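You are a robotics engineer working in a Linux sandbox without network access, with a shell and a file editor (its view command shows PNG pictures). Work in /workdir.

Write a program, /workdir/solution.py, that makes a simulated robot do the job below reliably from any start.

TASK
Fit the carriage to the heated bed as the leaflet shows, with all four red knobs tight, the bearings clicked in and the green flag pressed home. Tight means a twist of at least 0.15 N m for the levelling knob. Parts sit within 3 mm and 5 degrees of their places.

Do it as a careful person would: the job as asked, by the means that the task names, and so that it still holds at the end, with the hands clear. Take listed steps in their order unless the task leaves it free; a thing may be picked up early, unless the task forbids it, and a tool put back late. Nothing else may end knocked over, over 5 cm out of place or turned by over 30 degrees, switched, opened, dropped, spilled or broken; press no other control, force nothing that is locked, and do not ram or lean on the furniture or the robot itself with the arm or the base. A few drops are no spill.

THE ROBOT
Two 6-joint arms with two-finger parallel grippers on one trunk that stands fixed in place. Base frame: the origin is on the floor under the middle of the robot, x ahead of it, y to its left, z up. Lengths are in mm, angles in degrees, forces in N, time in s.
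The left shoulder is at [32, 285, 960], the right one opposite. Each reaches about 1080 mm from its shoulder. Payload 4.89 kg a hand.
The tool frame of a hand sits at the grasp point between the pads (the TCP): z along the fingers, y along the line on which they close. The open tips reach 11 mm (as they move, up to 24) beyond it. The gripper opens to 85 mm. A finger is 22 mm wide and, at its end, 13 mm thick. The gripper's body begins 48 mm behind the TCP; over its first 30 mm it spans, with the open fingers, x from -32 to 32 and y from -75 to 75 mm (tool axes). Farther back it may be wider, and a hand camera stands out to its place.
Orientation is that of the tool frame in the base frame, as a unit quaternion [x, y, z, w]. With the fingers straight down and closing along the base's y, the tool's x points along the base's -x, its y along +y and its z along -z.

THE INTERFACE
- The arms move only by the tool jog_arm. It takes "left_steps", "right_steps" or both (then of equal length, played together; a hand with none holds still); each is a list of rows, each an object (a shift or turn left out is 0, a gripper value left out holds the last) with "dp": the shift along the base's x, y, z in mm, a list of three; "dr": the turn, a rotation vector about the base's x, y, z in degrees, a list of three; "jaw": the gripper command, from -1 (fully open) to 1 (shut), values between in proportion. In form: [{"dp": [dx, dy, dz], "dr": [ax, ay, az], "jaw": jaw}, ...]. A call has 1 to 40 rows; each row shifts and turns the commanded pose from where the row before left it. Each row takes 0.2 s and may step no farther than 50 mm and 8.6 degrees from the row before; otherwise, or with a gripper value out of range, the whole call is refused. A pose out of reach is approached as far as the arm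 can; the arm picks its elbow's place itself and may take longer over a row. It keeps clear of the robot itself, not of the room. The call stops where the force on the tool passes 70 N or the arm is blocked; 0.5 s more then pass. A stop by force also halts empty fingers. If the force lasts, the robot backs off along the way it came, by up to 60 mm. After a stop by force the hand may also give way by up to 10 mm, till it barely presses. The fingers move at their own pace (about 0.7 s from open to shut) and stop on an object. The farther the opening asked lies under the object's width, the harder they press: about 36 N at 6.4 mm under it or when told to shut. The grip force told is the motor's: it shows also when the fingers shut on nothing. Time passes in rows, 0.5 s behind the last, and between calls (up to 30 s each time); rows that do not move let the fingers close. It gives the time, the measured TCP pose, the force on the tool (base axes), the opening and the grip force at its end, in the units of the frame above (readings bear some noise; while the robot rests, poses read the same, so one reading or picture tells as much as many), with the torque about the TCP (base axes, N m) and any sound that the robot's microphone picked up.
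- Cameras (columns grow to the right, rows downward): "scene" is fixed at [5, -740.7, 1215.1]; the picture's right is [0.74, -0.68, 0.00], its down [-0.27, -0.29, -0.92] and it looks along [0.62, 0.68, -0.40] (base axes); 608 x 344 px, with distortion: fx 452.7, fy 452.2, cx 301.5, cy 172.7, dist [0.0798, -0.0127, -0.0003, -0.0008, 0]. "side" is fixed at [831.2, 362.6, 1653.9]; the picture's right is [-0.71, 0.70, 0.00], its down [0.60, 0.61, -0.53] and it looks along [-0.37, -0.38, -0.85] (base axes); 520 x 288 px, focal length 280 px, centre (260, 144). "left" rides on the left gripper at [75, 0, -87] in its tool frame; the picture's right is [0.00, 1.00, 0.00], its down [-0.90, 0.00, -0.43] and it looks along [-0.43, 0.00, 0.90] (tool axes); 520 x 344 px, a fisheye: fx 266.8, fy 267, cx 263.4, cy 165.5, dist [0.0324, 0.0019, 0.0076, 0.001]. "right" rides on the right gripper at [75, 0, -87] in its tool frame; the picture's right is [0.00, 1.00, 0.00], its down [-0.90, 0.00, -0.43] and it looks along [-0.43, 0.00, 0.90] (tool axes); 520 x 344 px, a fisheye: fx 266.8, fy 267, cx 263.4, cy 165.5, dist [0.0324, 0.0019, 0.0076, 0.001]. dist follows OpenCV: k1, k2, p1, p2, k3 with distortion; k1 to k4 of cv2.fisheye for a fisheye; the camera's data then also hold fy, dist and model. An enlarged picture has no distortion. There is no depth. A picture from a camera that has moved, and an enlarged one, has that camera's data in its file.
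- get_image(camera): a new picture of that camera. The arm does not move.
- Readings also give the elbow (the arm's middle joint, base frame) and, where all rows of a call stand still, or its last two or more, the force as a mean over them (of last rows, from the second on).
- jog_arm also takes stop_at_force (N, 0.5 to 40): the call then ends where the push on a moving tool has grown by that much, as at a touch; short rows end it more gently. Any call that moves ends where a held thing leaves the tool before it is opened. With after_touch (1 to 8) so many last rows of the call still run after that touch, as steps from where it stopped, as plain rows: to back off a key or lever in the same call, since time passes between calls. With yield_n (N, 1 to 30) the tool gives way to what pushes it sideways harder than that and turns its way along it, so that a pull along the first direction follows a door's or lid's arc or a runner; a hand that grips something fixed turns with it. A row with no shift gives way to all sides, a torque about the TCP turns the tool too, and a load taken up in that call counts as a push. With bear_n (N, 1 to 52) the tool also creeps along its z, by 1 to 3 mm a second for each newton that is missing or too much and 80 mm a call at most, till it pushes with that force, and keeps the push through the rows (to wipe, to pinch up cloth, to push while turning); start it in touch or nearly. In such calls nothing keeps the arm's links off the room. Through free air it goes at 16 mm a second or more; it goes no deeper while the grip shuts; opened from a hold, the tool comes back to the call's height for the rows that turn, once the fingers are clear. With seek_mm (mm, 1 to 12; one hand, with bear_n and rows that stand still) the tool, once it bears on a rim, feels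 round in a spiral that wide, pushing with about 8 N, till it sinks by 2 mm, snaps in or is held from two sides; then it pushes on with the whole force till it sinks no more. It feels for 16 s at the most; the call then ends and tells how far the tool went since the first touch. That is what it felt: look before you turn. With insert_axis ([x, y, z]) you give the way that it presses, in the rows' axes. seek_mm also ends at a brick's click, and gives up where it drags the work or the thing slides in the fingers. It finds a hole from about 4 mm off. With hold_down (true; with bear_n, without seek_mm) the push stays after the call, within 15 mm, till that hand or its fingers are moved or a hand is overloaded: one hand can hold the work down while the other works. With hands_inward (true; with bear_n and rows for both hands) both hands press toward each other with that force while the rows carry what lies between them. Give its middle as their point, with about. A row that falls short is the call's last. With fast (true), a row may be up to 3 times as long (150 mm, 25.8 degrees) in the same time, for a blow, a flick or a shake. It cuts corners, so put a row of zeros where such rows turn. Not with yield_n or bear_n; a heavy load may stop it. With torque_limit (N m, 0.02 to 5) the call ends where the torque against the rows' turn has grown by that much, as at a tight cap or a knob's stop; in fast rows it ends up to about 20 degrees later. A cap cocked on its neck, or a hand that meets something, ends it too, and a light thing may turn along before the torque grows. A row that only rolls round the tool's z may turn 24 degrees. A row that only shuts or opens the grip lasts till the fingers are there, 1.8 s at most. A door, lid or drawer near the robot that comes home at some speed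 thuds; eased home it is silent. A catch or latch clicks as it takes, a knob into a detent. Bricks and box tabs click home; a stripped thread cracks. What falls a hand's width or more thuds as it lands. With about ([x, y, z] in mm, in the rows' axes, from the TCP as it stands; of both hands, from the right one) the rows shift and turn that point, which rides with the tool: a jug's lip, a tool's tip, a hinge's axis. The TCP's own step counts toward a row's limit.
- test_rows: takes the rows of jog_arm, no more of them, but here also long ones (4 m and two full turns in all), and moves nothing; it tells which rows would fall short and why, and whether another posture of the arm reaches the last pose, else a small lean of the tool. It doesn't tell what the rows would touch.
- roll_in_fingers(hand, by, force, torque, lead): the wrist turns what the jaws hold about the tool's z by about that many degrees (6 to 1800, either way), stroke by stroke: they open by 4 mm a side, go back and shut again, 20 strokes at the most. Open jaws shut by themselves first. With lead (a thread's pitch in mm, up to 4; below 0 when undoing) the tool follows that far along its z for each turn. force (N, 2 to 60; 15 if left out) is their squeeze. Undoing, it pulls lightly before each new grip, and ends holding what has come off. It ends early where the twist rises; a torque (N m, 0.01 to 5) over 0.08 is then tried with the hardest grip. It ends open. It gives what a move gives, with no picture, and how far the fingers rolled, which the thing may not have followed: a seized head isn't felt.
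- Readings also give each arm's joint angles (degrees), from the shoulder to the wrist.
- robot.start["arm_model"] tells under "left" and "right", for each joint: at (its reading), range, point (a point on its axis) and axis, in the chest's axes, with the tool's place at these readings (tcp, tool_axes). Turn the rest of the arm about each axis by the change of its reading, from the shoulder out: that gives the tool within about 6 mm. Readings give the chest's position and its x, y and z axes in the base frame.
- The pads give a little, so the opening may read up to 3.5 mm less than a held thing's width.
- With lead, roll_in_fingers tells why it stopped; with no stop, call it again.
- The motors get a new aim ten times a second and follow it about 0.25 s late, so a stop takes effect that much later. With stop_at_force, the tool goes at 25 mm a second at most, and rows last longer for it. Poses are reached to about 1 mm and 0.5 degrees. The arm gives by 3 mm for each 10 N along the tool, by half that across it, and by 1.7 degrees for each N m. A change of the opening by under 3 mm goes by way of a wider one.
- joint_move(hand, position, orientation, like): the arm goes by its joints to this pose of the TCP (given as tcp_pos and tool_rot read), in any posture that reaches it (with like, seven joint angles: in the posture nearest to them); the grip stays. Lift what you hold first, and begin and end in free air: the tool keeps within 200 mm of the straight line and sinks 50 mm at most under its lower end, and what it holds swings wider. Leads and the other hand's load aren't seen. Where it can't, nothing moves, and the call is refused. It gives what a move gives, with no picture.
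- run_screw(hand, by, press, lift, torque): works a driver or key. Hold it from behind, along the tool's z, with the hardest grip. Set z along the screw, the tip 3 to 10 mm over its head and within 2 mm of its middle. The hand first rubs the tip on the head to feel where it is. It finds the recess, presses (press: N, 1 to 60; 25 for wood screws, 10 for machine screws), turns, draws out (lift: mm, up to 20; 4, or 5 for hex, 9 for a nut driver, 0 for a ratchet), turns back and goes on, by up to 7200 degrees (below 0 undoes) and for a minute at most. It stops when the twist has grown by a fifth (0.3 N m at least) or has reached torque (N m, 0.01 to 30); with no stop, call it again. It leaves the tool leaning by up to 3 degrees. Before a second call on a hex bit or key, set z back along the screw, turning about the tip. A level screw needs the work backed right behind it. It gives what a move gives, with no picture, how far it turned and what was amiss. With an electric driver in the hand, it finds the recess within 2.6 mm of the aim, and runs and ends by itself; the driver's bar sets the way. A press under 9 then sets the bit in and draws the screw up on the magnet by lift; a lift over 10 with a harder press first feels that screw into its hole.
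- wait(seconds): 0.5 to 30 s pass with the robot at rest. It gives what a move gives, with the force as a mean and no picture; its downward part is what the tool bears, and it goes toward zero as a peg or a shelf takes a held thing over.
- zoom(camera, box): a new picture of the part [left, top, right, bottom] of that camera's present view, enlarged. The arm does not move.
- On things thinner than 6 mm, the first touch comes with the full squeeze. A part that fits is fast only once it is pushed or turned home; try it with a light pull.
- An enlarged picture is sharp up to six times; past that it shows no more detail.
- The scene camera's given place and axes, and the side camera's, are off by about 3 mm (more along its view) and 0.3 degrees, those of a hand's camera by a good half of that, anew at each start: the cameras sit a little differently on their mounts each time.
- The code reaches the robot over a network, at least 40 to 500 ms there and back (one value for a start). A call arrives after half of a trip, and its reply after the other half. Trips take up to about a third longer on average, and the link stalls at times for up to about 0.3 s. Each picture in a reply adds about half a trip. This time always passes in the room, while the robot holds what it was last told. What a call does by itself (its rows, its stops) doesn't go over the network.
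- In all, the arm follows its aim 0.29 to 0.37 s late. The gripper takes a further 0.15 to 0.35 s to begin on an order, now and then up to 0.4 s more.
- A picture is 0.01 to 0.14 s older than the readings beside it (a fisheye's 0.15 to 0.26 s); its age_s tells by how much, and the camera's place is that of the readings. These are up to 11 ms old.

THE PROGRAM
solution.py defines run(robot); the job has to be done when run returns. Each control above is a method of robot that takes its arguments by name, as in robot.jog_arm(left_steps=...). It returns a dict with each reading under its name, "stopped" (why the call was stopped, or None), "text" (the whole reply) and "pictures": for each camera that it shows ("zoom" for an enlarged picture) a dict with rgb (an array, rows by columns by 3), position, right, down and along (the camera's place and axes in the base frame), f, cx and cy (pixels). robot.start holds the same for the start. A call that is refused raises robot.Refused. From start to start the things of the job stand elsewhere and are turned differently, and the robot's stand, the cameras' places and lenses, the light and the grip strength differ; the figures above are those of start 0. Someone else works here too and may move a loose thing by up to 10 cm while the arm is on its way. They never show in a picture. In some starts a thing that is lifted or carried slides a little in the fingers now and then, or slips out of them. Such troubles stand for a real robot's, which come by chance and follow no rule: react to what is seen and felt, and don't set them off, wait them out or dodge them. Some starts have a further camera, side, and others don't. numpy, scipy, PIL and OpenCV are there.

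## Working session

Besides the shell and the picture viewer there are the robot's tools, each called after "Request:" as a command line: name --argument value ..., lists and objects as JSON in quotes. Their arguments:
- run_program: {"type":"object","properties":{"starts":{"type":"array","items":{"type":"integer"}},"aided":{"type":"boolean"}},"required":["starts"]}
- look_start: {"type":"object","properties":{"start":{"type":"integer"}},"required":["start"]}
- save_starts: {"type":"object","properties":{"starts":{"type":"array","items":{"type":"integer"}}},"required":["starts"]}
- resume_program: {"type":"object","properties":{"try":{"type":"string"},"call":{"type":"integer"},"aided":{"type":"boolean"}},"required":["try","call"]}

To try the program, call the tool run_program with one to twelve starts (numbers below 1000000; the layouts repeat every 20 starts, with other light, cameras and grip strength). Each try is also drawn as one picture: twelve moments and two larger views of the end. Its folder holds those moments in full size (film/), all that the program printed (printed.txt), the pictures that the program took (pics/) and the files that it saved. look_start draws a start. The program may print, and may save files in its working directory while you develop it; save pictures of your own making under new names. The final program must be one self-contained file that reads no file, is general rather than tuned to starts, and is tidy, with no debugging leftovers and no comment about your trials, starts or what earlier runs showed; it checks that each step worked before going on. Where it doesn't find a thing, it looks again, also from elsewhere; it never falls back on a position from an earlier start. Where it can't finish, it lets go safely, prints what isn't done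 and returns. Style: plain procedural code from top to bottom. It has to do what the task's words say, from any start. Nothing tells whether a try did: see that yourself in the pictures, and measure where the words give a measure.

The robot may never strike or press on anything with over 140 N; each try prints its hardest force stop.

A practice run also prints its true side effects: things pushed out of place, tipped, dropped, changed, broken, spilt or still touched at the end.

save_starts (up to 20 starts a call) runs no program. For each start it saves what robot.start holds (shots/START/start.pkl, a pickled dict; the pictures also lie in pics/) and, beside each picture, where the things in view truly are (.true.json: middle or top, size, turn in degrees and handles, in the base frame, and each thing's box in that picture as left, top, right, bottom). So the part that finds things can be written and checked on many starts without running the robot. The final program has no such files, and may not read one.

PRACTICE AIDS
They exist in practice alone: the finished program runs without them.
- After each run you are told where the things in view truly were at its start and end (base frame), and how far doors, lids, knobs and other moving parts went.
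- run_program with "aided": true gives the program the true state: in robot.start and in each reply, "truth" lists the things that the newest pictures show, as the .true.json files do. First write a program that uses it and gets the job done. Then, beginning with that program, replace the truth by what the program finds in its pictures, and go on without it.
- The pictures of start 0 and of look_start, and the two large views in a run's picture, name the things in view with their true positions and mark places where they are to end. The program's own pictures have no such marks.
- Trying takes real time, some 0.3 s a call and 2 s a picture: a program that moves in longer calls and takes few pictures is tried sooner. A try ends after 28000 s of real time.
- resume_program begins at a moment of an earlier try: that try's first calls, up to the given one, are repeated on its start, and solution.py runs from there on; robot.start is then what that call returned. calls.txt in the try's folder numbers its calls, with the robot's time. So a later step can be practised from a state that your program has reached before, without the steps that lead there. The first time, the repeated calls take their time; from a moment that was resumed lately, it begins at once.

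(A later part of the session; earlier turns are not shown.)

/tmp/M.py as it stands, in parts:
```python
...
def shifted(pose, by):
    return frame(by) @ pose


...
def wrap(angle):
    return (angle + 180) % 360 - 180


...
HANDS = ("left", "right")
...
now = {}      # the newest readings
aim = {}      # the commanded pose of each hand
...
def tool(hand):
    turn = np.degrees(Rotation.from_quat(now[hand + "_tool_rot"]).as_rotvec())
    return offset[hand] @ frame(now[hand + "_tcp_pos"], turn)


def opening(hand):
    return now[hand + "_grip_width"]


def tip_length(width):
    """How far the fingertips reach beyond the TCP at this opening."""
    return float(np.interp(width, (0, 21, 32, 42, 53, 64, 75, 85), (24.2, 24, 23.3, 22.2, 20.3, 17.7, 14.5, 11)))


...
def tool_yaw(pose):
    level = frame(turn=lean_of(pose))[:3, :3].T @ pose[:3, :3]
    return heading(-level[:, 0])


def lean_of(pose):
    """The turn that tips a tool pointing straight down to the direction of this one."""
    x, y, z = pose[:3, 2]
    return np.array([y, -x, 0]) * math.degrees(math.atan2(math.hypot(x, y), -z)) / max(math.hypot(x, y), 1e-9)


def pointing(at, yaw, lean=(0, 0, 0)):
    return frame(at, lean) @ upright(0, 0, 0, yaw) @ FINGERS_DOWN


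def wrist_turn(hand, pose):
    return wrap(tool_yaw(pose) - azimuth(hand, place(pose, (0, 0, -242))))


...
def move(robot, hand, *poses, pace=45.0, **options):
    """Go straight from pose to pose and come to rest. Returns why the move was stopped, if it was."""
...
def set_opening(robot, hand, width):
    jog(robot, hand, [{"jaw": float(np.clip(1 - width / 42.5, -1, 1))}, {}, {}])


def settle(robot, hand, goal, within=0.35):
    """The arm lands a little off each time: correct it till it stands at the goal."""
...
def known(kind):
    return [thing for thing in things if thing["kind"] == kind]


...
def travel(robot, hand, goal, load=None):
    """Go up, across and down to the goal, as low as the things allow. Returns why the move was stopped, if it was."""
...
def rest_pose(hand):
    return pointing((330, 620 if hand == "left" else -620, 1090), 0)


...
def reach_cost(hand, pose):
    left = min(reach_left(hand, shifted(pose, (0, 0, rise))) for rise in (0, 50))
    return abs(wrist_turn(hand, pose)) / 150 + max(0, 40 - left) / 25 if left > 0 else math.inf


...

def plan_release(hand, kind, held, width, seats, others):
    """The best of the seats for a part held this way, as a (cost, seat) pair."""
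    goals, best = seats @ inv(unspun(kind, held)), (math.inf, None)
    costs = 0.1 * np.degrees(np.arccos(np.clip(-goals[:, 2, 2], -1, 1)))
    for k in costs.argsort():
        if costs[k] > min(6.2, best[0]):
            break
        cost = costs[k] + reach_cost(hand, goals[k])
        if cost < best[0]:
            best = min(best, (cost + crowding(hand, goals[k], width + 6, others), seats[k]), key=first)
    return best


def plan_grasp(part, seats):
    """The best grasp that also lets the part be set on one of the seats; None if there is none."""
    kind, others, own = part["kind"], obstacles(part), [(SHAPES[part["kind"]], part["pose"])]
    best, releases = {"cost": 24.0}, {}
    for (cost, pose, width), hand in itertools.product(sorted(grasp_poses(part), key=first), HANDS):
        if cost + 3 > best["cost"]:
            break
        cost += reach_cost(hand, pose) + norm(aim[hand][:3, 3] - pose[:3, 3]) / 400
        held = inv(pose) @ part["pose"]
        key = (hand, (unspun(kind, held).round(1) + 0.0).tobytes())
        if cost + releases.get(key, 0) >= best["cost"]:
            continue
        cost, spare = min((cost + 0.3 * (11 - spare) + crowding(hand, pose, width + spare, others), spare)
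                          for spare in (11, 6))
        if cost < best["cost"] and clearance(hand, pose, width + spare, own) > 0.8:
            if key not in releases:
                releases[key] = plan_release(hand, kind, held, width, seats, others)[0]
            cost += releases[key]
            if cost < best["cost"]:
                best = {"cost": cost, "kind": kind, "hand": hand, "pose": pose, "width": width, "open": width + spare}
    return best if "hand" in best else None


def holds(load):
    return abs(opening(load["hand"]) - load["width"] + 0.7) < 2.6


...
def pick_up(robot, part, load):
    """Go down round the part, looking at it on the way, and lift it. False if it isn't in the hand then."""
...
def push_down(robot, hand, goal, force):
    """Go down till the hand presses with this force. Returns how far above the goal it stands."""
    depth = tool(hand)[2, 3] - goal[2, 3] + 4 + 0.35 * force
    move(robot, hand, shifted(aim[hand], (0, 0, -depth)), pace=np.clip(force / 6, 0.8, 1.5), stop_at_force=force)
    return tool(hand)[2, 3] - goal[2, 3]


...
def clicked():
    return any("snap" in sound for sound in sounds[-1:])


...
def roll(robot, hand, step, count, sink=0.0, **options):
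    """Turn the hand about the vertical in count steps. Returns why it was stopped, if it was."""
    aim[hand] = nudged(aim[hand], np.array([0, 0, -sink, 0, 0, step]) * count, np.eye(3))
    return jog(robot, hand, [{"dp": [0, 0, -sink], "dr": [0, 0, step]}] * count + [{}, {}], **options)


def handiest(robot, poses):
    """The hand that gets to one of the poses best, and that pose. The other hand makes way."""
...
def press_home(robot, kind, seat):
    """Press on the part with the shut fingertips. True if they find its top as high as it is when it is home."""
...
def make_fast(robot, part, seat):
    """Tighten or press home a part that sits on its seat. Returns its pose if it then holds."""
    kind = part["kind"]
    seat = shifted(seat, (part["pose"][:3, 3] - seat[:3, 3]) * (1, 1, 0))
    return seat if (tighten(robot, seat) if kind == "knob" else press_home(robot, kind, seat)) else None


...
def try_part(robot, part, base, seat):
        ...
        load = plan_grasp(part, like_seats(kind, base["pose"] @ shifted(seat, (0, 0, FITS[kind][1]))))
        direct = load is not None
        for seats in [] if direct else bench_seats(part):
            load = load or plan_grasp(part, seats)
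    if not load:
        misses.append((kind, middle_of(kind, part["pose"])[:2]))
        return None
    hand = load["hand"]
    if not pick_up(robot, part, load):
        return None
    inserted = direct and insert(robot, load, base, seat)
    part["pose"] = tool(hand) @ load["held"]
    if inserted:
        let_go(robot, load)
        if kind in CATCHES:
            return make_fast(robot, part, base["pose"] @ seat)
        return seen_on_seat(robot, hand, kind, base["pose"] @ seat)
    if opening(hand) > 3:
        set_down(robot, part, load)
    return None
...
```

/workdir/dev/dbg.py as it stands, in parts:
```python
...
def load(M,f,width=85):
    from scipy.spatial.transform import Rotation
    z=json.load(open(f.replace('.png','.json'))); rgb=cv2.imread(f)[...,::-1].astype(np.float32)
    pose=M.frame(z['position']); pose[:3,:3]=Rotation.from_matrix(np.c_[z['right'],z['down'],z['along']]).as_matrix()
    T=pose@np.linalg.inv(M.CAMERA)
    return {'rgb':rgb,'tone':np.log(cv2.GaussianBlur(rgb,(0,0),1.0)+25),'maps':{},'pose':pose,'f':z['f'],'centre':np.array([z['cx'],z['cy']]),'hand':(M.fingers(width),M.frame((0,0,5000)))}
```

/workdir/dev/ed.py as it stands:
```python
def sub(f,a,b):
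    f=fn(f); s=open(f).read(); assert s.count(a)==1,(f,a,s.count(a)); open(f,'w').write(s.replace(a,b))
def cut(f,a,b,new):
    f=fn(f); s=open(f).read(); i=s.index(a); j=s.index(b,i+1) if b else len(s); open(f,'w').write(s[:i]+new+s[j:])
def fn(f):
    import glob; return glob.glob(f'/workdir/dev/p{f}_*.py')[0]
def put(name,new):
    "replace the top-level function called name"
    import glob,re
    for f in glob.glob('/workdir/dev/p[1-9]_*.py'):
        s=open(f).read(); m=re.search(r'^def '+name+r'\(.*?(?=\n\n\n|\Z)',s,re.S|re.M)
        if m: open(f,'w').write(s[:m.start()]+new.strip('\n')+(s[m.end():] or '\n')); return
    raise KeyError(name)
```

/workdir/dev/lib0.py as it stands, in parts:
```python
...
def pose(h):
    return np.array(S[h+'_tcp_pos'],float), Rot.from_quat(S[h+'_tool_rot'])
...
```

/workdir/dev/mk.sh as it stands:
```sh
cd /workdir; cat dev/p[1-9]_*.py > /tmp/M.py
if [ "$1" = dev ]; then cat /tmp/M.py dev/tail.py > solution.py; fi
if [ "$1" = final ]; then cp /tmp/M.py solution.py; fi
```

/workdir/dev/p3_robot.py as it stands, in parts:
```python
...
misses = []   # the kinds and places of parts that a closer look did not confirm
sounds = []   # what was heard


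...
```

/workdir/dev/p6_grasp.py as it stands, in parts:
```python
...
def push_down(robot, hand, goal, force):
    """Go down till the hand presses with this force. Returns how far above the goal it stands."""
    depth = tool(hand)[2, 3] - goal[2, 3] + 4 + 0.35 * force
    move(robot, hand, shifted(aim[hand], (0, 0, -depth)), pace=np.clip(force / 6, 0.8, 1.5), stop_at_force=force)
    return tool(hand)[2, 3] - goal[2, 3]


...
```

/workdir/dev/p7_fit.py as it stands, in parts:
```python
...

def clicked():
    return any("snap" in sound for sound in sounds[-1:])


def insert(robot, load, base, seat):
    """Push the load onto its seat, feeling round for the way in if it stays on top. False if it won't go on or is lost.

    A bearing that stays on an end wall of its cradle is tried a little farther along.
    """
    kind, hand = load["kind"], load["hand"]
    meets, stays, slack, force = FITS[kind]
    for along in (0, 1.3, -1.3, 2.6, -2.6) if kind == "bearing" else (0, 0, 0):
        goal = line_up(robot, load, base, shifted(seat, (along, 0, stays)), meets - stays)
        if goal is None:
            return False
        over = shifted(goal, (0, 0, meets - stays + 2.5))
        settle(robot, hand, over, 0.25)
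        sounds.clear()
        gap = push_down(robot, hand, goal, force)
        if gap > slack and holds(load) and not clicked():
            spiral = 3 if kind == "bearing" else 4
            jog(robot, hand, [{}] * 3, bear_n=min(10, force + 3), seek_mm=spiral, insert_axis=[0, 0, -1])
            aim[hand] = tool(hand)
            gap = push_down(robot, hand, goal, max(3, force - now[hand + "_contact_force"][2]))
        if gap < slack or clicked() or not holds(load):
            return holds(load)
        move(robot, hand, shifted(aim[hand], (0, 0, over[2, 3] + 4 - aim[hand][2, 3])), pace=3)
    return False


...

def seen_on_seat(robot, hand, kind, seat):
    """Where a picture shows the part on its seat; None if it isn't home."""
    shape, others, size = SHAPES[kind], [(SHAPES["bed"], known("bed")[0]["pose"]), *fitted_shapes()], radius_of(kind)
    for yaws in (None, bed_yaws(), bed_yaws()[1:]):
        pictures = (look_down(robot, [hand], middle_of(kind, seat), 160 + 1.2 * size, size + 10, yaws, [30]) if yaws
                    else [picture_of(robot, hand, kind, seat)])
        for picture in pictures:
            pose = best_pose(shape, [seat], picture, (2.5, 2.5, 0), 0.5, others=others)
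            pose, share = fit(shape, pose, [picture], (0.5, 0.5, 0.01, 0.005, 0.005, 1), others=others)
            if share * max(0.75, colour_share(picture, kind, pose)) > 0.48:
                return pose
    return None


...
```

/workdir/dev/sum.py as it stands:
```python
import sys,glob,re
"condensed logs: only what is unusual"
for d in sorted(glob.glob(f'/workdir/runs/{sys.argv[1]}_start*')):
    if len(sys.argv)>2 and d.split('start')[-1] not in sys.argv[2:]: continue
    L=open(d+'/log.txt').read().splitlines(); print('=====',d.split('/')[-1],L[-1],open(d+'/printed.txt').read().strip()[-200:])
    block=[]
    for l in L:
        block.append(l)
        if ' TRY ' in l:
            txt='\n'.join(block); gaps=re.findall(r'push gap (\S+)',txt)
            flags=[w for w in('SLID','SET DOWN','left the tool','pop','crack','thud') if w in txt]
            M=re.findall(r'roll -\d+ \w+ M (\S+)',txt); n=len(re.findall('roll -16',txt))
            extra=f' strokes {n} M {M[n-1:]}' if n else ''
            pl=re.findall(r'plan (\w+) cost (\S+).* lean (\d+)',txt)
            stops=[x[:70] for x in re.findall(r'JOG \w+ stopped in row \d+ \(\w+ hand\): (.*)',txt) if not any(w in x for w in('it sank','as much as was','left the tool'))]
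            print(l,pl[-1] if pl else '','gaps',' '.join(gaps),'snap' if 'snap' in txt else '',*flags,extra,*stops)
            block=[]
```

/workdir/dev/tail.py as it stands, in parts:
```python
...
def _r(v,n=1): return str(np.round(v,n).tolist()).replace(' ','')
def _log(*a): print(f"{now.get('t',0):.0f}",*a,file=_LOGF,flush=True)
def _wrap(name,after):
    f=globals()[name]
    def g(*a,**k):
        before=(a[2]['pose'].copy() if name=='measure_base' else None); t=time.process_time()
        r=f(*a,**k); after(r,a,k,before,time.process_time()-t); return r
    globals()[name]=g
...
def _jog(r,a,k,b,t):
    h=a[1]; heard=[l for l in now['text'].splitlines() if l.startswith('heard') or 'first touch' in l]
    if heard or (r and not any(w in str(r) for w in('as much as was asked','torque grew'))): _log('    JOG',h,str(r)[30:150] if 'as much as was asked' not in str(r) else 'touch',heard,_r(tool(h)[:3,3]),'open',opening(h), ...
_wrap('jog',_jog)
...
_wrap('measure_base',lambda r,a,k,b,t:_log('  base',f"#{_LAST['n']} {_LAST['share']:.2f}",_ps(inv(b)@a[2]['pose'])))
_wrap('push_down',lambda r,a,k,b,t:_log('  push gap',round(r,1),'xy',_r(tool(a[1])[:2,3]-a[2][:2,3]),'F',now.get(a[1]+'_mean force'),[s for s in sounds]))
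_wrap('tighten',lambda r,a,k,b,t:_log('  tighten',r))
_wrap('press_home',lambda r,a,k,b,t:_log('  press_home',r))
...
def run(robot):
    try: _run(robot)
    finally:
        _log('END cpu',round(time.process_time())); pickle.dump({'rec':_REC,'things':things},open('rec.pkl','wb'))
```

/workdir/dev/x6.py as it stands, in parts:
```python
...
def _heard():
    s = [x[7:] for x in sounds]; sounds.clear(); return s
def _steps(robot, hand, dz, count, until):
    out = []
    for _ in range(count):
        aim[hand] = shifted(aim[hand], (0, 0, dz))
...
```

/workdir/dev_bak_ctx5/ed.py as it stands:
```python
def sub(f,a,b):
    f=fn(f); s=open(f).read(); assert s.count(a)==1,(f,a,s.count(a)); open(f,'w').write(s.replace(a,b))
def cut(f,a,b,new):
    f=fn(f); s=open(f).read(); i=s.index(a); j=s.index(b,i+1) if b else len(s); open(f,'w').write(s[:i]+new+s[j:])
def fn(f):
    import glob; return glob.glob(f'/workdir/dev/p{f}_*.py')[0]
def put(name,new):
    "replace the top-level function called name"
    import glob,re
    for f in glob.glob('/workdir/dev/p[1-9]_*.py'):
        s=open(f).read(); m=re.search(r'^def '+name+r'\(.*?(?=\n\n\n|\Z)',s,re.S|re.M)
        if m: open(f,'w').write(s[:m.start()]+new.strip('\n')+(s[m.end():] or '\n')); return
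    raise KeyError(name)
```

```bash
cd /workdir; cp -r dev dev_bak_ctx6
PYTHONPATH=dev python3 - <<'E'
from ed import *
sub(3,'''sounds = []   # what was heard
''','''fumbles = []  # the tool poses of grasps that failed
sounds = []   # what was heard
''')
sub(7,'''def clicked():
    return any("snap" in sound for sound in sounds[-1:])
''','''def clicks():
    """How many parts are clicked in: each snaps as its catch takes it, and pops as it comes out of it."""
    return sum(sound.count("snap") - sound.count("pop") for sound in sounds)
''')
sub(7,'''        sounds.clear()
        gap = push_down(robot, hand, goal, force)
        if gap > slack and holds(load) and not clicked():
''','''        before = clicks()
        gap = push_down(robot, hand, goal, force)
        if gap > slack and holds(load) and clicks() <= before:
''')
sub(7,'''        if gap < slack or clicked() or not holds(load):''','''        if gap < slack or clicks() > before or not holds(load):''')
sub(7,'''def seen_on_seat(robot''','''def click_in(robot):
    """A part that has come out of its catch still lies on its seat: press the fitted ones again till all are in."""
    fitted = known("bearing") + known("flag")
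    for thing in 3 * fitted[::-1]:
        if clicks() < len(fitted):
            press_home(robot, thing["kind"], thing["pose"])
    return clicks() >= len(fitted)


def seen_on_seat(robot''')
sub(6,'''    depth = tool(hand)[2, 3] - goal[2, 3] + 4 + 0.35 * force''','''    depth = tool(hand)[2, 3] - goal[2, 3] + 10 + 0.35 * force''')
E
grep -n "fumbles\|clicked\|sounds" dev/p*.py dev/tail.py | cut -c1-160
```

```text
dev/p3_robot.py:20:fumbles = []  # the tool poses of grasps that failed
dev/p3_robot.py:21:sounds = []   # what was heard
dev/p3_robot.py:26:    sounds.extend(line for line in reply["text"].splitlines() if line.startswith("heard"))
dev/p7_fit.py:73:    """How many parts are clicked in: each snaps as its catch takes it, and pops as it comes out of it."""
dev/p7_fit.py:74:    return sum(sound.count("snap") - sound.count("pop") for sound in sounds)
dev/tail.py:38:_wrap('push_down',lambda r,a,k,b,t:_log('  push gap',round(r,1),'xy',_r(tool(a[1])[:2,3]-a[2][:2,3]),'F',now.get(a[1]+'_mean force'),[s for s in 
```

```bash
cd /workdir; PYTHONPATH=dev python3 - <<'E'
from ed import *
put('click_in','''def click_in(robot, kind, seat):
    """Press the part home. True if it and the bearings before it are then clicked in.

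    A part that has come out of its catch still lies on its seat: only the sounds tell, and a new press mends it.
    """
    if not press_home(robot, kind, seat):
        return False
    fitted = [{"kind": kind, "pose": seat}] + known("bearing")
    for thing in 2 * fitted:
        if clicks() < len(fitted):
            press_home(robot, thing["kind"], thing["pose"])
    return clicks() >= len(fitted)
''')
sub(7,'''else press_home(robot, kind, seat)) else None''','''else click_in(robot, kind, seat)) else None''')
sub(7,'''    if not pick_up(robot, part, load):
        return None
''','''    if not pick_up(robot, part, load):
        fumbles.append(load["pose"])
        return None
''')
sub(6,'''def plan_release(''','''def fumble_cost(pose):
    """A grasp that has failed gives way to others."""
    offs = [inv(fumble) @ pose for fumble in fumbles]
    return 2 * sum(norm(off[:3, 3]) < 3.5 and abs(off.diagonal()).min() > 0.994 for off in offs)


def plan_release(''')
sub(6,'''        cost += reach_cost(hand, pose) + norm(aim[hand][:3, 3] - pose[:3, 3]) / 400
''','''        cost += reach_cost(hand, pose) + fumble_cost(pose) + norm(aim[hand][:3, 3] - pose[:3, 3]) / 400
''')
E
python3 - <<'E'
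s=open('/workdir/dev/tail.py').read()
s=s.replace(",[s for s in sounds]))",",'clicks',clicks()))")
s=s.replace("_wrap('tighten',","_wrap('click_in',lambda r,a,k,b,t:_log('  click_in',r,clicks()))\n_wrap('tighten',")
s=s.replace("    if heard or (r and","    if r and k.get('stop_at_force')==5 and any(f.name=='pick_up' for f in traceback.extract_stack(limit=5)): _log('    BLOCKED',_r(tool(h)[:3,3]),now[h+'_contact_force'])\n    if heard or (r and")
s=s.replace("""lean {norm(lean_of(r['pose'])):.0f}\"""","""lean {norm(lean_of(r['pose'])):.0f} at {_r(r['pose'][:3,3])}\"""")
s=s.replace("_log('END cpu',round(time.process_time()))","_log('END cpu',round(time.process_time()),'clicks',clicks())")
open('/workdir/dev/tail.py','w').write(s)
s=open('/workdir/dev/sum.py').read()
s=s.replace("'pop','crack','thud')","'pop','crack','thud','BLOCKED')").replace("L[-1],open","[l for l in L if 'END cpu' in l][-1],open").replace(".strip()[-200:]",".strip()[:100].splitlines()[0]")
open('/workdir/dev/sum.py','w').write(s)
E
cat > dev/x7.py <<'E'

# ---- check: are the knobs still tight at the end?
_run2 = run
def run(robot):
    _run2(robot)
    for i, knob in enumerate(known('knob')):
        middle = knob['pose'][:3, 3] + (0, 0, tip_length(40) - 2.5)
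        hand = handiest(robot, [pointing(middle, yaw) for yaw in (0, 120, 240)])[0]
        start = pointing(middle, 60 - wrist_turn(hand, pointing(middle, 0)))
        set_opening(robot, hand, 49); travel(robot, hand, shifted(start, (0, 0, 20)))
        move(robot, hand, start, pace=5, stop_at_force=8); settle(robot, hand, start, 0.5)
        set_opening(robot, hand, 0); y0 = tool_yaw(tool(hand)); out = f"{now[hand + '_moment'][2]:.2f}"
        for _ in range(20):
            roll(robot, hand, -1.5, 1); m = now[hand + '_moment'][2]
            out += f" {wrap(y0 - tool_yaw(tool(hand))):.1f}:{m:.2f}"
            if abs(m) > 0.25: break
        _log('KNOB', i, opening(hand), out)
        set_opening(robot, hand, 49); aim[hand] = tool(hand); move(robot, hand, shifted(aim[hand], (0, 0, 25)), pace=15)
    for hand in HANDS: travel(robot, hand, rest_pose(hand))
    _log('AFTER clicks', clicks())
E
sh dev/mk.sh dev; cat dev/x7.py >> solution.py; python3 -c "
import ast;ast.parse(open('solution.py').read())"; python3 -m pyflakes /tmp/M.py 2>&1 | head; awk 'length>120' /tmp/M.py; grep -n -A14 "^def click_in" /tmp/M.py; cd /tmp; python3 -c "
import M,numpy as np
p=M.pointing((1,2,3),20); M.fumbles.append(p); print(M.fumble_cost(M.pointing((2,2,3),203)),M.fumble_cost(M.pointing((2,2,3),40)),M.clicks())"
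```

```text
python3.13: No module named pyflakes
1450:def click_in(robot, kind, seat):
1451-    """Press the part home. True if it and the bearings before it are then clicked in.
1452-
1453-    A part that has come out of its catch still lies on its seat: only the sounds tell, and a new press mends it.
1454-    """
1455-    if not press_home(robot, kind, seat):
1456-        return False
1457-    fitted = [{"kind": kind, "pose": seat}] + known("bearing")
1458-    for thing in 2 * fitted:
1459-        if clicks() < len(fitted):
1460-            press_home(robot, thing["kind"], thing["pose"])
1461-    return clicks() >= len(fitted)
1462-
1463-
1464-def seen_on_seat(robot, hand, kind, seat):
2 0 0
```

Request:
run_program --starts '[149,150,151,152,153,155,156,157,158,159,166,168]'

```text
start 149: the program ran to its end; ended at 1735 s after 848 calls; force stops 0; side effects: none; picture: runs/030_start149/film.png
truly, at the start (base frame, mm): strain relief middle [624.0, -105.0, 748.0], turned 178.0 degrees; short spacer middle [619.0, -23.0, 747.0], turned 67.0 degrees; long spacer middle [355.0, -73.0, 749.0], turned 98.0 degrees; long spacer middle [319.0, 84.0, 749.0], turned 99.0 degrees; long spacer middle [532.0, -69.0, 749.0], turned 79.0 degrees; bed carriage middle [428.0, 335.0, 751.0], turned -87.0 degrees; linear bearing middle [503.0, 215.0, 747.0], turned -3.0 degrees; linear bearing middle [662.0, 59.0, 747.0], turned 101.0 degrees; linear bearing middle [560.0, 272.0, 747.0], turned 117.0 degrees; levelling knob middle [523.0, -172.0, 745.0], turned 158.0 degrees; levelling knob middle [623.0, -163.0, 745.0], turned -53.0 degrees; levelling knob middle [449.0, -111.0, 745.0], turned -162.0 degrees; levelling knob middle [353.0, -164.0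, 745.0], turned 177.0 degrees; end stop flag middle [692.0, -39.0, 758.0], turned 88.0 degrees; bed leaflet middle [794.0, 195.0, 873.0], turned -90.0 degrees; bearing rest middle [620.0, 175.0, 749.0], turned -90.0 degrees
truly, at the end (base frame, mm): strain relief middle [523.0, 139.0, 754.0], turned -90.0 degrees; short spacer middle [522.0, 149.0, 757.0], turned 12.0 degrees; long spacer middle [366.0, 148.0, 755.0], turned 6.0 degrees; long spacer middle [522.0, -8.0, 755.0], turned 85.0 degrees; long spacer middle [366.0, -8.0, 755.0], turned 147.0 degrees; bed carriage middle [444.0, 70.0, 775.0], turned -90.0 degrees; linear bearing middle [410.0, 70.0, 778.0], turned -90.0 degrees; linear bearing middle [478.0, 38.0, 778.0], turned -90.0 degrees; linear bearing middle [478.0, 102.0, 777.0], turned 90.0 degrees; levelling knob middle [522.0, -8.0, 773.0], turned 139.0 degrees; levelling knob middle [366.0, 148.0, 773.0], turned -178.0 degrees; levelling knob middle [522.0, 148.0, 773.0], turned 10.0 degrees; levelling knob middle [366.0, -8.0, 773.0], turned 53.0 degrees; end stop flag middle [422.0, 120.0, 787.0], turned 90.0 degrees; double gear middle [375.0, 580.0, 749.0], turned -59.0 degrees; gear spacer middle [355.0, 505.0, 753.0], turned 90.0 degrees
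All parts are fitted.

start 150: the program ran to its end; ended at 2020 s after 822 calls; force stops 0; side effects: none; picture: runs/030_start150/film.png
truly, at the start (base frame, mm): strain relief middle [599.0, -157.0, 748.0], turned 84.0 degrees; short spacer middle [514.0, -153.0, 747.0], turned -22.0 degrees; long spacer middle [496.0, -188.0, 749.0], turned 90.0 degrees; long spacer middle [455.0, -174.0, 749.0], turned -140.0 degrees; long spacer middle [519.0, -117.0, 749.0], turned -100.0 degrees; bed carriage middle [446.0, 289.0, 751.0], turned -101.0 degrees; linear bearing middle [579.0, 82.0, 747.0], turned -57.0 degrees; linear bearing middle [598.0, -80.0, 747.0], turned 136.0 degrees; linear bearing middle [710.0, 290.0, 747.0], turned 166.0 degrees; levelling knob middle [370.0, -276.0, 745.0], turned -111.0 degrees; levelling knob middle [344.0, -187.0, 745.0], turned -49.0 degrees; levelling knob middle [584.0, -260.0, 745.0], turned -81.0 degrees; levelling knob middle [453.0, -289.0, 745.0], turned 58.0 degrees; end stop flag middle [638.0, -187.0, 758.0], turned 28.0 degrees; bed leaflet middle [809.0, -2.0, 873.0], turned -85.0 degrees; bearing rest middle [620.0, 125.0, 749.0], turned -90.0 degrees
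truly, at the end (base frame, mm): strain relief middle [524.0, 89.0, 754.0], turned -91.0 degrees; short spacer middle [523.0, 98.0, 757.0], turned 38.0 degrees; long spacer middle [367.0, 98.0, 755.0], turned 125.0 degrees; long spacer middle [366.0, -58.0, 755.0], turned 162.0 degrees; long spacer middle [522.0, -58.0, 755.0], turned -172.0 degrees; bed carriage middle [445.0, 21.0, 775.0], turned -90.0 degrees; linear bearing middle [479.0, -11.0, 778.0], turned -90.0 degrees; linear bearing middle [479.0, 53.0, 777.0], turned 90.0 degrees; linear bearing middle [411.0, 21.0, 778.0], turned 90.0 degrees; levelling knob middle [367.0, -58.0, 773.0], turned -118.0 degrees; levelling knob middle [523.0, 98.0, 773.0], turned -85.0 degrees; levelling knob middle [367.0, 98.0, 773.0], turned -79.0 degrees; levelling knob middle [523.0, -58.0, 773.0], turned 27.0 degrees; end stop flag middle [424.0, 71.0, 787.0], turned 90.0 degrees; double gear middle [375.0, 530.0, 749.0], turned -59.0 degrees; gear train base middle [410.0, 730.0, 779.0], turned -90.0 degrees
All parts are fitted.

start 151: the program ran to its end; ended at 1909 s after 799 calls; force stops 0; side effects: none; picture: runs/030_start151/film.png
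truly, at the start (base frame, mm): strain relief middle [500.0, -162.0, 748.0], turned 8.0 degrees; short spacer middle [562.0, -197.0, 747.0], turned 7.0 degrees; long spacer middle [409.0, -130.0, 749.0], turned -59.0 degrees; long spacer middle [305.0, -106.0, 749.0], turned 139.0 degrees; long spacer middle [617.0, -171.0, 749.0], turned 117.0 degrees; bed carriage middle [408.0, 266.0, 751.0], turned 174.0 degrees; linear bearing middle [538.0, 378.0, 747.0], turned -88.0 degrees; linear bearing middle [592.0, 319.0, 747.0], turned -41.0 degrees; linear bearing middle [541.0, 222.0, 747.0], turned -87.0 degrees; levelling knob middle [491.0, -225.0, 745.0], turned 117.0 degrees; levelling knob middle [356.0, -261.0, 745.0], turned 75.0 degrees; levelling knob middle [706.0, -192.0, 745.0], turned -71.0 degrees; levelling knob middle [427.0, -196.0, 745.0], turned -91.0 degrees; end stop flag middle [575.0, 165.0, 758.0], turned -78.0 degrees; bearing rest middle [620.0, 125.0, 749.0], turned -90.0 degrees; bed leaflet middle [769.0, 102.0, 873.0], turned -88.0 degrees
truly, at the end (base frame, mm): strain relief middle [524.0, 89.0, 754.0], turned -90.0 degrees; short spacer middle [523.0, 98.0, 757.0], turned -81.0 degrees; long spacer middle [522.0, -59.0, 755.0], turned 23.0 degrees; long spacer middle [366.0, -59.0, 755.0], turned -179.0 degrees; long spacer middle [367.0, 98.0, 755.0], turned 110.0 degrees; bed carriage middle [444.0, 19.0, 775.0], turned -90.0 degrees; linear bearing middle [410.0, 20.0, 778.0], turned 90.0 degrees; linear bearing middle [478.0, 51.0, 777.0], turned -90.0 degrees; linear bearing middle [478.0, -13.0, 778.0], turned -90.0 degrees; levelling knob middle [366.0, -58.0, 773.0], turned 123.0 degrees; levelling knob middle [522.0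, -59.0, 773.0], turned 43.0 degrees; levelling knob middle [367.0, 98.0, 773.0], turned -109.0 degrees; levelling knob middle [523.0, 97.0, 773.0], turned -143.0 degrees; end stop flag middle [423.0, 69.0, 787.0], turned -90.0 degrees; double gear middle [375.0, 530.0, 749.0], turned -59.0 degrees; gear train base middle [410.0, 730.0, 779.0], turned -90.0 degrees
All parts are fitted.

start 152: the program ran to its end; ended at 1860 s after 857 calls; force stops 0; side effects: none; picture: runs/030_start152/film.png
truly, at the start (base frame, mm): strain relief middle [601.0, -183.0, 748.0], turned -9.0 degrees; short spacer middle [576.0, -242.0, 747.0], turned -142.0 degrees; long spacer middle [529.0, -190.0, 749.0], turned -42.0 degrees; long spacer middle [653.0, -135.0, 749.0], turned -137.0 degrees; long spacer middle [374.0, -296.0, 749.0], turned -36.0 degrees; bed carriage middle [470.0, 243.0, 751.0], turned -4.0 degrees; linear bearing middle [719.0, 8.0, 747.0], turned -127.0 degrees; linear bearing middle [607.0, 152.0, 747.0], turned -161.0 degrees; linear bearing middle [385.0, -193.0, 747.0], turned -60.0 degrees; levelling knob middle [450.0, -242.0, 745.0], turned 138.0 degrees; levelling knob middle [390.0, -352.0, 745.0], turned -47.0 degrees; levelling knob middle [709.0, -288.0, 745.0], turned -113.0 degrees; levelling knob middle [614.0, -324.0, 745.0], turned -65.0 degrees; end stop flag middle [355.0, -12.0, 758.0], turned -170.0 degrees; heated bed middle [495.0, -30.0, 761.0], turned -90.0 degrees; bearing rest middle [670.0, 75.0, 749.0], turned -90.0 degrees
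truly, at the end (base frame, mm): strain relief middle [574.0, 39.0, 754.0], turned -90.0 degrees; short spacer middle [574.0, 48.0, 757.0], turned 140.0 degrees; long spacer middle [572.0, -108.0, 755.0], turned -95.0 degrees; long spacer middle [417.0, -108.0, 755.0], turned -179.0 degrees; long spacer middle [417.0, 48.0, 755.0], turned -52.0 degrees; bed carriage middle [495.0, -30.0, 775.0], turned -91.0 degrees; linear bearing middle [461.0, -29.0, 778.0], turned 90.0 degrees; linear bearing middle [529.0, 2.0, 777.0], turned 90.0 degrees; linear bearing middle [528.0, -62.0, 778.0], turned 90.0 degrees; levelling knob middle [573.0, 48.0, 773.0], turned 117.0 degrees; levelling knob middle [417.0, 48.0, 773.0], turned -36.0 degrees; levelling knob middle [573.0, -108.0, 773.0], turned -132.0 degrees; levelling knob middle [417.0, -108.0, 773.0], turned -54.0 degrees; end stop flag middle [473.0, 21.0, 787.0], turned -91.0 degrees; gear train base middle [460.0, 680.0, 779.0], turned -90.0 degrees; double gear middle [425.0, 480.0, 749.0], turned -59.0 degrees
All parts are fitted.

start 153: the program ran to its end; ended at 1952 s after 891 calls; force stops 0; side effects: none; picture: runs/030_start153/film.png
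truly, at the start (base frame, mm): strain relief middle [737.0, -132.0, 748.0], turned -57.0 degrees; short spacer middle [718.0, -30.0, 747.0], turned 81.0 degrees; long spacer middle [658.0, -33.0, 749.0], turned 86.0 degrees; long spacer middle [420.0, -135.0, 749.0], turned -37.0 degrees; long spacer middle [392.0, -92.0, 749.0], turned -152.0 degrees; bed carriage middle [476.0, 343.0, 751.0], turned -4.0 degrees; linear bearing middle [656.0, 5.0, 748.0], turned -18.0 degrees; linear bearing middle [632.0, 391.0, 747.0], turned 48.0 degrees; linear bearing middle [479.0, 205.0, 747.0], turned 169.0 degrees; levelling knob middle [488.0, -226.0, 745.0], turned 25.0 degrees; levelling knob middle [460.0, -79.0, 745.0], turned -129.0 degrees; levelling knob middle [650.0, -141.0, 745.0], turned 16.0 degrees; levelling knob middle [576.0, -132.0, 745.0], turned 54.0 degrees; end stop flag middle [609.0, 235.0, 758.0], turned -82.0 degrees; heated bed middle [495.0, 70.0, 761.0], turned -90.0 degrees; bearing rest middle [670.0, 175.0, 749.0], turned -90.0 degrees
truly, at the end (base frame, mm): strain relief middle [574.0, 139.0, 754.0], turned -89.0 degrees; short spacer middle [574.0, 148.0, 757.0], turned 33.0 degrees; long spacer middle [572.0, -8.0, 755.0], turned 155.0 degrees; long spacer middle [417.0, 148.0, 755.0], turned -34.0 degrees; long spacer middle [416.0, -8.0, 755.0], turned -94.0 degrees; bed carriage middle [495.0, 70.0, 775.0], turned -90.0 degrees; linear bearing middle [529.0, 102.0, 777.0], turned -90.0 degrees; linear bearing middle [461.0, 70.0, 778.0], turned -89.0 degrees; linear bearing middle [529.0, 38.0, 778.0], turned 90.0 degrees; levelling knob middle [417.0, 148.0, 773.0], turned -67.0 degrees; levelling knob middle [573.0, 148.0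, 773.0], turned -124.0 degrees; levelling knob middle [573.0, -8.0, 773.0], turned -40.0 degrees; levelling knob middle [417.0, -8.0, 773.0], turned 107.0 degrees; end stop flag middle [473.0, 120.0, 787.0], turned -90.0 degrees; double gear middle [425.0, 580.0, 749.0], turned -59.0 degrees; gear spacer middle [405.0, 505.0, 753.0], turned 90.0 degrees
All parts are fitted.

start 155: the program ran to its end; ended at 1906 s after 892 calls; force stops 0; side effects: none; picture: runs/030_start155/film.png
truly, at the start (base frame, mm): strain relief middle [661.0, -220.0, 748.0], turned 171.0 degrees; short spacer middle [251.0, -261.0, 747.0], turned 75.0 degrees; long spacer middle [509.0, 196.0, 749.0], turned 148.0 degrees; long spacer middle [606.0, -112.0, 749.0], turned 67.0 degrees; long spacer middle [395.0, -220.0, 749.0], turned 99.0 degrees; bed carriage middle [368.0, 244.0, 751.0], turned -81.0 degrees; linear bearing middle [564.0, 208.0, 751.0], turned 9.0 degrees; linear bearing middle [588.0, 326.0, 747.0], turned -45.0 degrees; linear bearing middle [627.0, 37.0, 755.0], turned -82.0 degrees; levelling knob middle [382.0, -163.0, 745.0], turned 16.0 degrees; levelling knob middle [314.0, -269.0, 745.0], turned -149.0 degrees; levelling knob middle [526.0, -137.0, 745.0], turned 175.0 degrees; levelling knob middle [527.0, -219.0, 745.0], turned 68.0 degrees; end stop flag middle [539.0, -30.0, 758.0], turned -150.0 degrees; bearing rest middle [620.0, 84.0, 749.0], turned -82.0 degrees; bed leaflet middle [782.0, 72.0, 873.0], turned -89.0 degrees
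truly, at the end (base frame, mm): strain relief middle [475.0, 89.0, 754.0], turned -90.0 degrees; short spacer middle [474.0, 98.0, 757.0], turned 168.0 degrees; long spacer middle [473.0, -57.0, 755.0], turned 26.0 degrees; long spacer middle [318.0, 99.0, 755.0], turned 73.0 degrees; long spacer middle [317.0, -57.0, 755.0], turned 152.0 degrees; bed carriage middle [395.0, 20.0, 775.0], turned -90.0 degrees; linear bearing middle [430.0, 52.0, 777.0], turned -90.0 degrees; linear bearing middle [361.0, 21.0, 778.0], turned -90.0 degrees; linear bearing middle [429.0, -12.0, 778.0], turned -89.0 degrees; levelling knob middle [473.0, 98.0, 773.0], turned -17.0 degrees; levelling knob middle [317.0, 99.0, 773.0], turned -138.0 degrees; levelling knob middle [317.0, -57.0, 773.0], turned 86.0 degrees; levelling knob middle [473.0, -58.0, 773.0], turned 35.0 degrees; end stop flag middle [374.0, 71.0, 787.0], turned -90.0 degrees; double gear middle [325.0, 530.0, 749.0], turned -59.0 degrees; gear train base middle [360.0, 730.0, 779.0], turned -90.0 degrees
All parts are fitted.

start 156: the program ran to its end; ended at 1930 s after 837 calls; force stops 0; side effects: none; picture: runs/030_start156/film.png
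truly, at the start (base frame, mm): strain relief middle [538.0, -249.0, 748.0], turned 138.0 degrees; short spacer middle [454.0, -272.0, 747.0], turned 76.0 degrees; long spacer middle [521.0, -11.0, 749.0], turned -60.0 degrees; long spacer middle [329.0, -124.0, 749.0], turned -107.0 degrees; long spacer middle [261.0, -182.0, 749.0], turned 152.0 degrees; bed carriage middle [373.0, 248.0, 751.0], turned -86.0 degrees; linear bearing middle [619.0, 180.0, 747.0], turned -120.0 degrees; linear bearing middle [504.0, 299.0, 747.0], turned -123.0 degrees; linear bearing middle [434.0, -121.0, 747.0], turned -179.0 degrees; levelling knob middle [421.0, -209.0, 745.0], turned -116.0 degrees; levelling knob middle [293.0, -297.0, 745.0], turned 16.0 degrees; levelling knob middle [347.0, -212.0, 745.0], turned 2.0 degrees; levelling knob middle [608.0, -109.0, 745.0], turned 83.0 degrees; end stop flag middle [489.0, -136.0, 758.0], turned -146.0 degrees; bearing rest middle [570.0, 125.0, 749.0], turned -90.0 degrees; bed leaflet middle [771.0, 54.0, 873.0], turned -88.0 degrees
truly, at the end (base frame, mm): strain relief middle [474.0, 89.0, 754.0], turned -90.0 degrees; short spacer middle [473.0, 98.0, 757.0], turned 179.0 degrees; long spacer middle [472.0, -58.0, 755.0], turned -79.0 degrees; long spacer middle [316.0, -58.0, 755.0], turned -92.0 degrees; long spacer middle [317.0, 98.0, 755.0], turned -148.0 degrees; bed carriage middle [394.0, 21.0, 775.0], turned -90.0 degrees; linear bearing middle [428.0, 53.0, 777.0], turned 90.0 degrees; linear bearing middle [360.0, 21.0, 778.0], turned 89.0 degrees; linear bearing middle [428.0, -11.0, 778.0], turned -90.0 degrees; levelling knob middle [473.0, 98.0, 773.0], turned -105.0 degrees; levelling knob middle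 [317.0, 98.0, 773.0], turned -5.0 degrees; levelling knob middle [316.0, -58.0, 773.0], turned -9.0 degrees; levelling knob middle [472.0, -58.0, 773.0], turned 36.0 degrees; end stop flag middle [373.0, 71.0, 787.0], turned -91.0 degrees; double gear middle [325.0, 530.0, 749.0], turned -59.0 degrees; gear train base middle [360.0, 730.0, 779.0], turned -90.0 degrees
All parts are fitted.

start 157: the program ran to its end; ended at 1953 s after 962 calls; force stops 0; side effects: none; picture: runs/030_start157/film.png
truly, at the start (base frame, mm): strain relief middle [557.0, -129.0, 748.0], turned -3.0 degrees; short spacer middle [386.0, -149.0, 747.0], turned 0.0 degrees; long spacer middle [433.0, -146.0, 749.0], turned 165.0 degrees; long spacer middle [486.0, -150.0, 749.0], turned -122.0 degrees; long spacer middle [682.0, -277.0, 749.0], turned 10.0 degrees; bed carriage middle [473.0, 282.0, 751.0], turned -103.0 degrees; linear bearing middle [718.0, 68.0, 751.0], turned 163.0 degrees; linear bearing middle [625.0, 338.0, 747.0], turned 18.0 degrees; linear bearing middle [677.0, -170.0, 747.0], turned -161.0 degrees; levelling knob middle [551.0, -225.0, 745.0], turned 171.0 degrees; levelling knob middle [398.0, -201.0, 745.0], turned -93.0 degrees; levelling knob middle [695.0, -106.0, 745.0], turned 133.0 degrees; levelling knob middle [528.0, -301.0, 745.0], turned 54.0 degrees; end stop flag middle [744.0, 236.0, 758.0], turned 11.0 degrees; heated bed middle [495.0, 20.0, 761.0], turned -90.0 degrees; bearing rest middle [676.0, 95.0, 749.0], turned -85.0 degrees
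truly, at the end (base frame, mm): strain relief middle [575.0, 89.0, 754.0], turned -90.0 degrees; short spacer middle [574.0, 98.0, 757.0], turned 91.0 degrees; long spacer middle [417.0, -58.0, 755.0], turned 139.0 degrees; long spacer middle [573.0, -59.0, 755.0], turned -144.0 degrees; long spacer middle [417.0, 98.0, 755.0], turned 10.0 degrees; bed carriage middle [496.0, 20.0, 775.0], turned -90.0 degrees; linear bearing middle [462.0, 21.0, 778.0], turned 89.0 degrees; linear bearing middle [530.0, 52.0, 777.0], turned -90.0 degrees; linear bearing middle [529.0, -12.0, 778.0], turned -90.0 degrees; levelling knob middle [573.0, -59.0, 773.0], turned 133.0 degrees; levelling knob middle [417.0, -58.0, 773.0], turned 81.0 degrees; levelling knob middle [573.0, 97.0, 773.0], turned -5.0 degrees; levelling knob middle [417.0, 98.0, 773.0], turned 31.0 degrees; end stop flag middle [474.0, 70.0, 787.0], turned -91.0 degrees; double gear middle [425.0, 530.0, 749.0], turned -59.0 degrees; gear train base middle [460.0, 730.0, 779.0], turned -90.0 degrees
All parts are fitted.

start 158: the program ran to its end; ended at 1904 s after 905 calls; force stops 0; side effects: none; picture: runs/030_start158/film.png
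truly, at the start (base frame, mm): strain relief middle [499.0, -149.0, 748.0], turned -80.0 degrees; short spacer middle [575.0, -124.0, 747.0], turned 113.0 degrees; long spacer middle [564.0, -8.0, 749.0], turned -44.0 degrees; long spacer middle [565.0, 45.0, 749.0], turned 25.0 degrees; long spacer middle [527.0, 44.0, 749.0], turned -40.0 degrees; bed carriage middle [366.0, 291.0, 751.0], turned -167.0 degrees; linear bearing middle [516.0, 225.0, 747.0], turned -92.0 degrees; linear bearing middle [718.0, 238.0, 748.0], turned -116.0 degrees; linear bearing middle [545.0, 165.0, 747.0], turned -128.0 degrees; levelling knob middle [389.0, -176.0, 745.0], turned -30.0 degrees; levelling knob middle [388.0, -246.0, 745.0], turned -119.0 degrees; levelling knob middle [278.0, -227.0, 745.0], turned -139.0 degrees; levelling knob middle [626.0, -287.0, 745.0], turned -8.0 degrees; end stop flag middle [321.0, -163.0, 758.0], turned -170.0 degrees; bearing rest middle [629.0, 120.0, 749.0], turned -92.0 degrees; bed leaflet middle [779.0, -6.0, 873.0], turned -89.0 degrees
truly, at the end (base frame, mm): strain relief middle [475.0, 88.0, 754.0], turned -91.0 degrees; short spacer middle [474.0, 98.0, 757.0], turned -123.0 degrees; long spacer middle [318.0, 98.0, 755.0], turned -22.0 degrees; long spacer middle [316.0, -58.0, 755.0], turned 34.0 degrees; long spacer middle [473.0, -59.0, 755.0], turned -30.0 degrees; bed carriage middle [395.0, 19.0, 775.0], turned -90.0 degrees; linear bearing middle [429.0, 51.0, 777.0], turned -90.0 degrees; linear bearing middle [361.0, 19.0, 778.0], turned -91.0 degrees; linear bearing middle [429.0, -13.0, 778.0], turned 90.0 degrees; levelling knob middle [473.0, 98.0, 773.0], turned -39.0 degrees; levelling knob middle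 [317.0, -58.0, 773.0], turned -143.0 degrees; levelling knob middle [473.0, -58.0, 773.0], turned -119.0 degrees; levelling knob middle [317.0, 98.0, 773.0], turned 81.0 degrees; end stop flag middle [373.0, 69.0, 787.0], turned -91.0 degrees; double gear middle [325.0, 530.0, 749.0], turned -59.0 degrees; gear train base middle [360.0, 730.0, 779.0], turned -90.0 degrees
All parts are fitted.

start 159: the program ran to its end; ended at 1917 s after 944 calls; force stops 0; side effects: none; picture: runs/030_start159/film.png
truly, at the start (base frame, mm): strain relief middle [588.0, -325.0, 748.0], turned -74.0 degrees; short spacer middle [374.0, -265.0, 747.0], turned 179.0 degrees; long spacer middle [413.0, -214.0, 749.0], turned -32.0 degrees; long spacer middle [618.0, -155.0, 749.0], turned -24.0 degrees; long spacer middle [611.0, -249.0, 749.0], turned 54.0 degrees; bed carriage middle [380.0, 157.0, 751.0], turned -1.0 degrees; linear bearing middle [579.0, -164.0, 753.0], turned -76.0 degrees; linear bearing middle [559.0, -38.0, 755.0], turned -89.0 degrees; linear bearing middle [555.0, 119.0, 747.0], turned -165.0 degrees; levelling knob middle [359.0, -366.0, 745.0], turned -57.0 degrees; levelling knob middle [288.0, -347.0, 745.0], turned 141.0 degrees; levelling knob middle [506.0, -301.0, 745.0], turned 48.0 degrees; levelling knob middle [307.0, -261.0, 745.0], turned 82.0 degrees; end stop flag middle [268.0, -19.0, 758.0], turned -155.0 degrees; bearing rest middle [560.0, -66.0, 749.0], turned -89.0 degrees; heated bed middle [395.0, -80.0, 761.0], turned -90.0 degrees
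truly, at the end (base frame, mm): strain relief middle [474.0, -12.0, 754.0], turned -90.0 degrees; short spacer middle [473.0, -3.0, 757.0], turned -83.0 degrees; long spacer middle [473.0, -158.0, 755.0], turned -8.0 degrees; long spacer middle [316.0, -158.0, 755.0], turned 1.0 degrees; long spacer middle [318.0, -2.0, 755.0], turned 86.0 degrees; bed carriage middle [395.0, -80.0, 775.0], turned -90.0 degrees; linear bearing middle [361.0, -80.0, 778.0], turned 90.0 degrees; linear bearing middle [429.0, -113.0, 778.0], turned -90.0 degrees; linear bearing middle [429.0, -49.0, 777.0], turned 89.0 degrees; levelling knob middle [317.0, -2.0, 773.0], turned -61.0 degrees; levelling knob middle [473.0, -158.0, 773.0], turned 120.0 degrees; levelling knob middle [317.0, -158.0, 773.0], turned 10.0 degrees; levelling knob middle [473.0, -2.0, 773.0], turned 130.0 degrees; end stop flag middle [374.0, -30.0, 787.0], turned -90.0 degrees; gear train base middle [360.0, 630.0, 779.0], turned -90.0 degrees; bridge pillar middle [488.0, 580.0, 764.0], turned 90.0 degrees
All parts are fitted.

start 166: the program ran to its end; ended at 1703 s after 833 calls; force stops 0; side effects: none; picture: runs/030_start166/film.png
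truly, at the start (base frame, mm): strain relief middle [520.0, -49.0, 748.0], turned 171.0 degrees; short spacer middle [622.0, -59.0, 747.0], turned -136.0 degrees; long spacer middle [516.0, -148.0, 749.0], turned -32.0 degrees; long spacer middle [562.0, -158.0, 749.0], turned -129.0 degrees; long spacer middle [669.0, -63.0, 749.0], turned -62.0 degrees; bed carriage middle [813.0, 350.0, 751.0], turned -48.0 degrees; linear bearing middle [735.0, 45.0, 747.0], turned -138.0 degrees; linear bearing middle [722.0, -48.0, 747.0], turned -171.0 degrees; linear bearing middle [946.0, 277.0, 747.0], turned -11.0 degrees; levelling knob middle [597.0, -117.0, 745.0], turned 135.0 degrees; levelling knob middle [491.0, 77.0, 745.0], turned 151.0 degrees; levelling knob middle [405.0, -13.0, 745.0], turned -46.0 degrees; levelling knob middle [571.0, -12.0, 745.0], turned 33.0 degrees; end stop flag middle [582.0, -219.0, 758.0], turned 150.0 degrees; heated bed middle [647.0, 159.0, 761.0], turned -135.0 degrees; bed leaflet middle [880.0, -142.0, 873.0], turned -143.0 degrees
truly, at the end (base frame, mm): strain relief middle [752.0, 152.0, 754.0], turned -135.0 degrees; short spacer middle [757.0, 159.0, 757.0], turned -44.0 degrees; long spacer middle [647.0, 269.0, 755.0], turned -33.0 degrees; long spacer middle [536.0, 159.0, 755.0], turned -58.0 degrees; long spacer middle [647.0, 49.0, 755.0], turned -68.0 degrees; bed carriage middle [648.0, 159.0, 775.0], turned -135.0 degrees; linear bearing middle [649.0, 113.0, 778.0], turned -135.0 degrees; linear bearing middle [694.0, 158.0, 777.0], turned -136.0 degrees; linear bearing middle [624.0, 183.0, 778.0], turned 45.0 degrees; levelling knob middle [647.0, 49.0, 773.0], turned -166.0 degrees; levelling knob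 middle [757.0, 159.0, 773.0], turned 119.0 degrees; levelling knob middle [647.0, 270.0, 773.0], turned -20.0 degrees; levelling knob middle [537.0, 160.0, 773.0], turned 20.0 degrees; end stop flag middle [667.0, 210.0, 787.0], turned -135.0 degrees
All parts are fitted.

start 168: the program ran to its end; ended at 2206 s after 901 calls; force stops 0; side effects: none; picture: runs/030_start168/film.png
truly, at the start (base frame, mm): strain relief middle [562.0, -161.0, 748.0], turned 76.0 degrees; short spacer middle [441.0, -109.0, 747.0], turned 22.0 degrees; long spacer middle [486.0, -162.0, 749.0], turned 3.0 degrees; long spacer middle [542.0, -93.0, 749.0], turned 42.0 degrees; long spacer middle [609.0, -70.0, 749.0], turned -143.0 degrees; bed carriage middle [740.0, 264.0, 751.0], turned 31.0 degrees; linear bearing middle [708.0, -6.0, 754.0], turned -44.0 degrees; linear bearing middle [944.0, 125.0, 747.0], turned -143.0 degrees; linear bearing middle [801.0, 123.0, 747.0], turned -136.0 degrees; levelling knob middle [400.0, -63.0, 745.0], turned -123.0 degrees; levelling knob middle [442.0, -223.0, 745.0], turned 75.0 degrees; levelling knob middle [470.0, -18.0, 745.0], turned 69.0 degrees; levelling knob middle [350.0, 4.0, 745.0], turned 144.0 degrees; end stop flag middle [525.0, -122.0, 758.0], turned 52.0 degrees; gear spacer middle [820.0, 459.0, 753.0], turned 45.0 degrees; double gear middle [877.0, 396.0, 749.0], turned -42.0 degrees
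truly, at the end (base frame, mm): strain relief middle [681.0, 82.0, 754.0], turned -135.0 degrees; short spacer middle [686.0, 89.0, 757.0], turned 55.0 degrees; long spacer middle [576.0, 199.0, 755.0], turned -9.0 degrees; long spacer middle [466.0, 88.0, 755.0], turned 168.0 degrees; long spacer middle [576.0, -21.0, 755.0], turned -144.0 degrees; bed carriage middle [576.0, 89.0, 775.0], turned -135.0 degrees; linear bearing middle [578.0, 43.0, 778.0], turned 45.0 degrees; linear bearing middle [552.0, 113.0, 778.0], turned -135.0 degrees; linear bearing middle [623.0, 88.0, 777.0], turned -135.0 degrees; levelling knob middle [466.0, 89.0, 773.0], turned 111.0 degrees; levelling knob middle [576.0, 199.0, 773.0], turned 2.0 degrees; levelling knob middle [686.0, 89.0, 773.0], turned 49.0 degrees; levelling knob middle [576.0, -22.0, 773.0], turned 121.0 degrees; end stop flag middle [596.0, 140.0, 787.0], turned 45.0 degrees
All parts are fitted.
```

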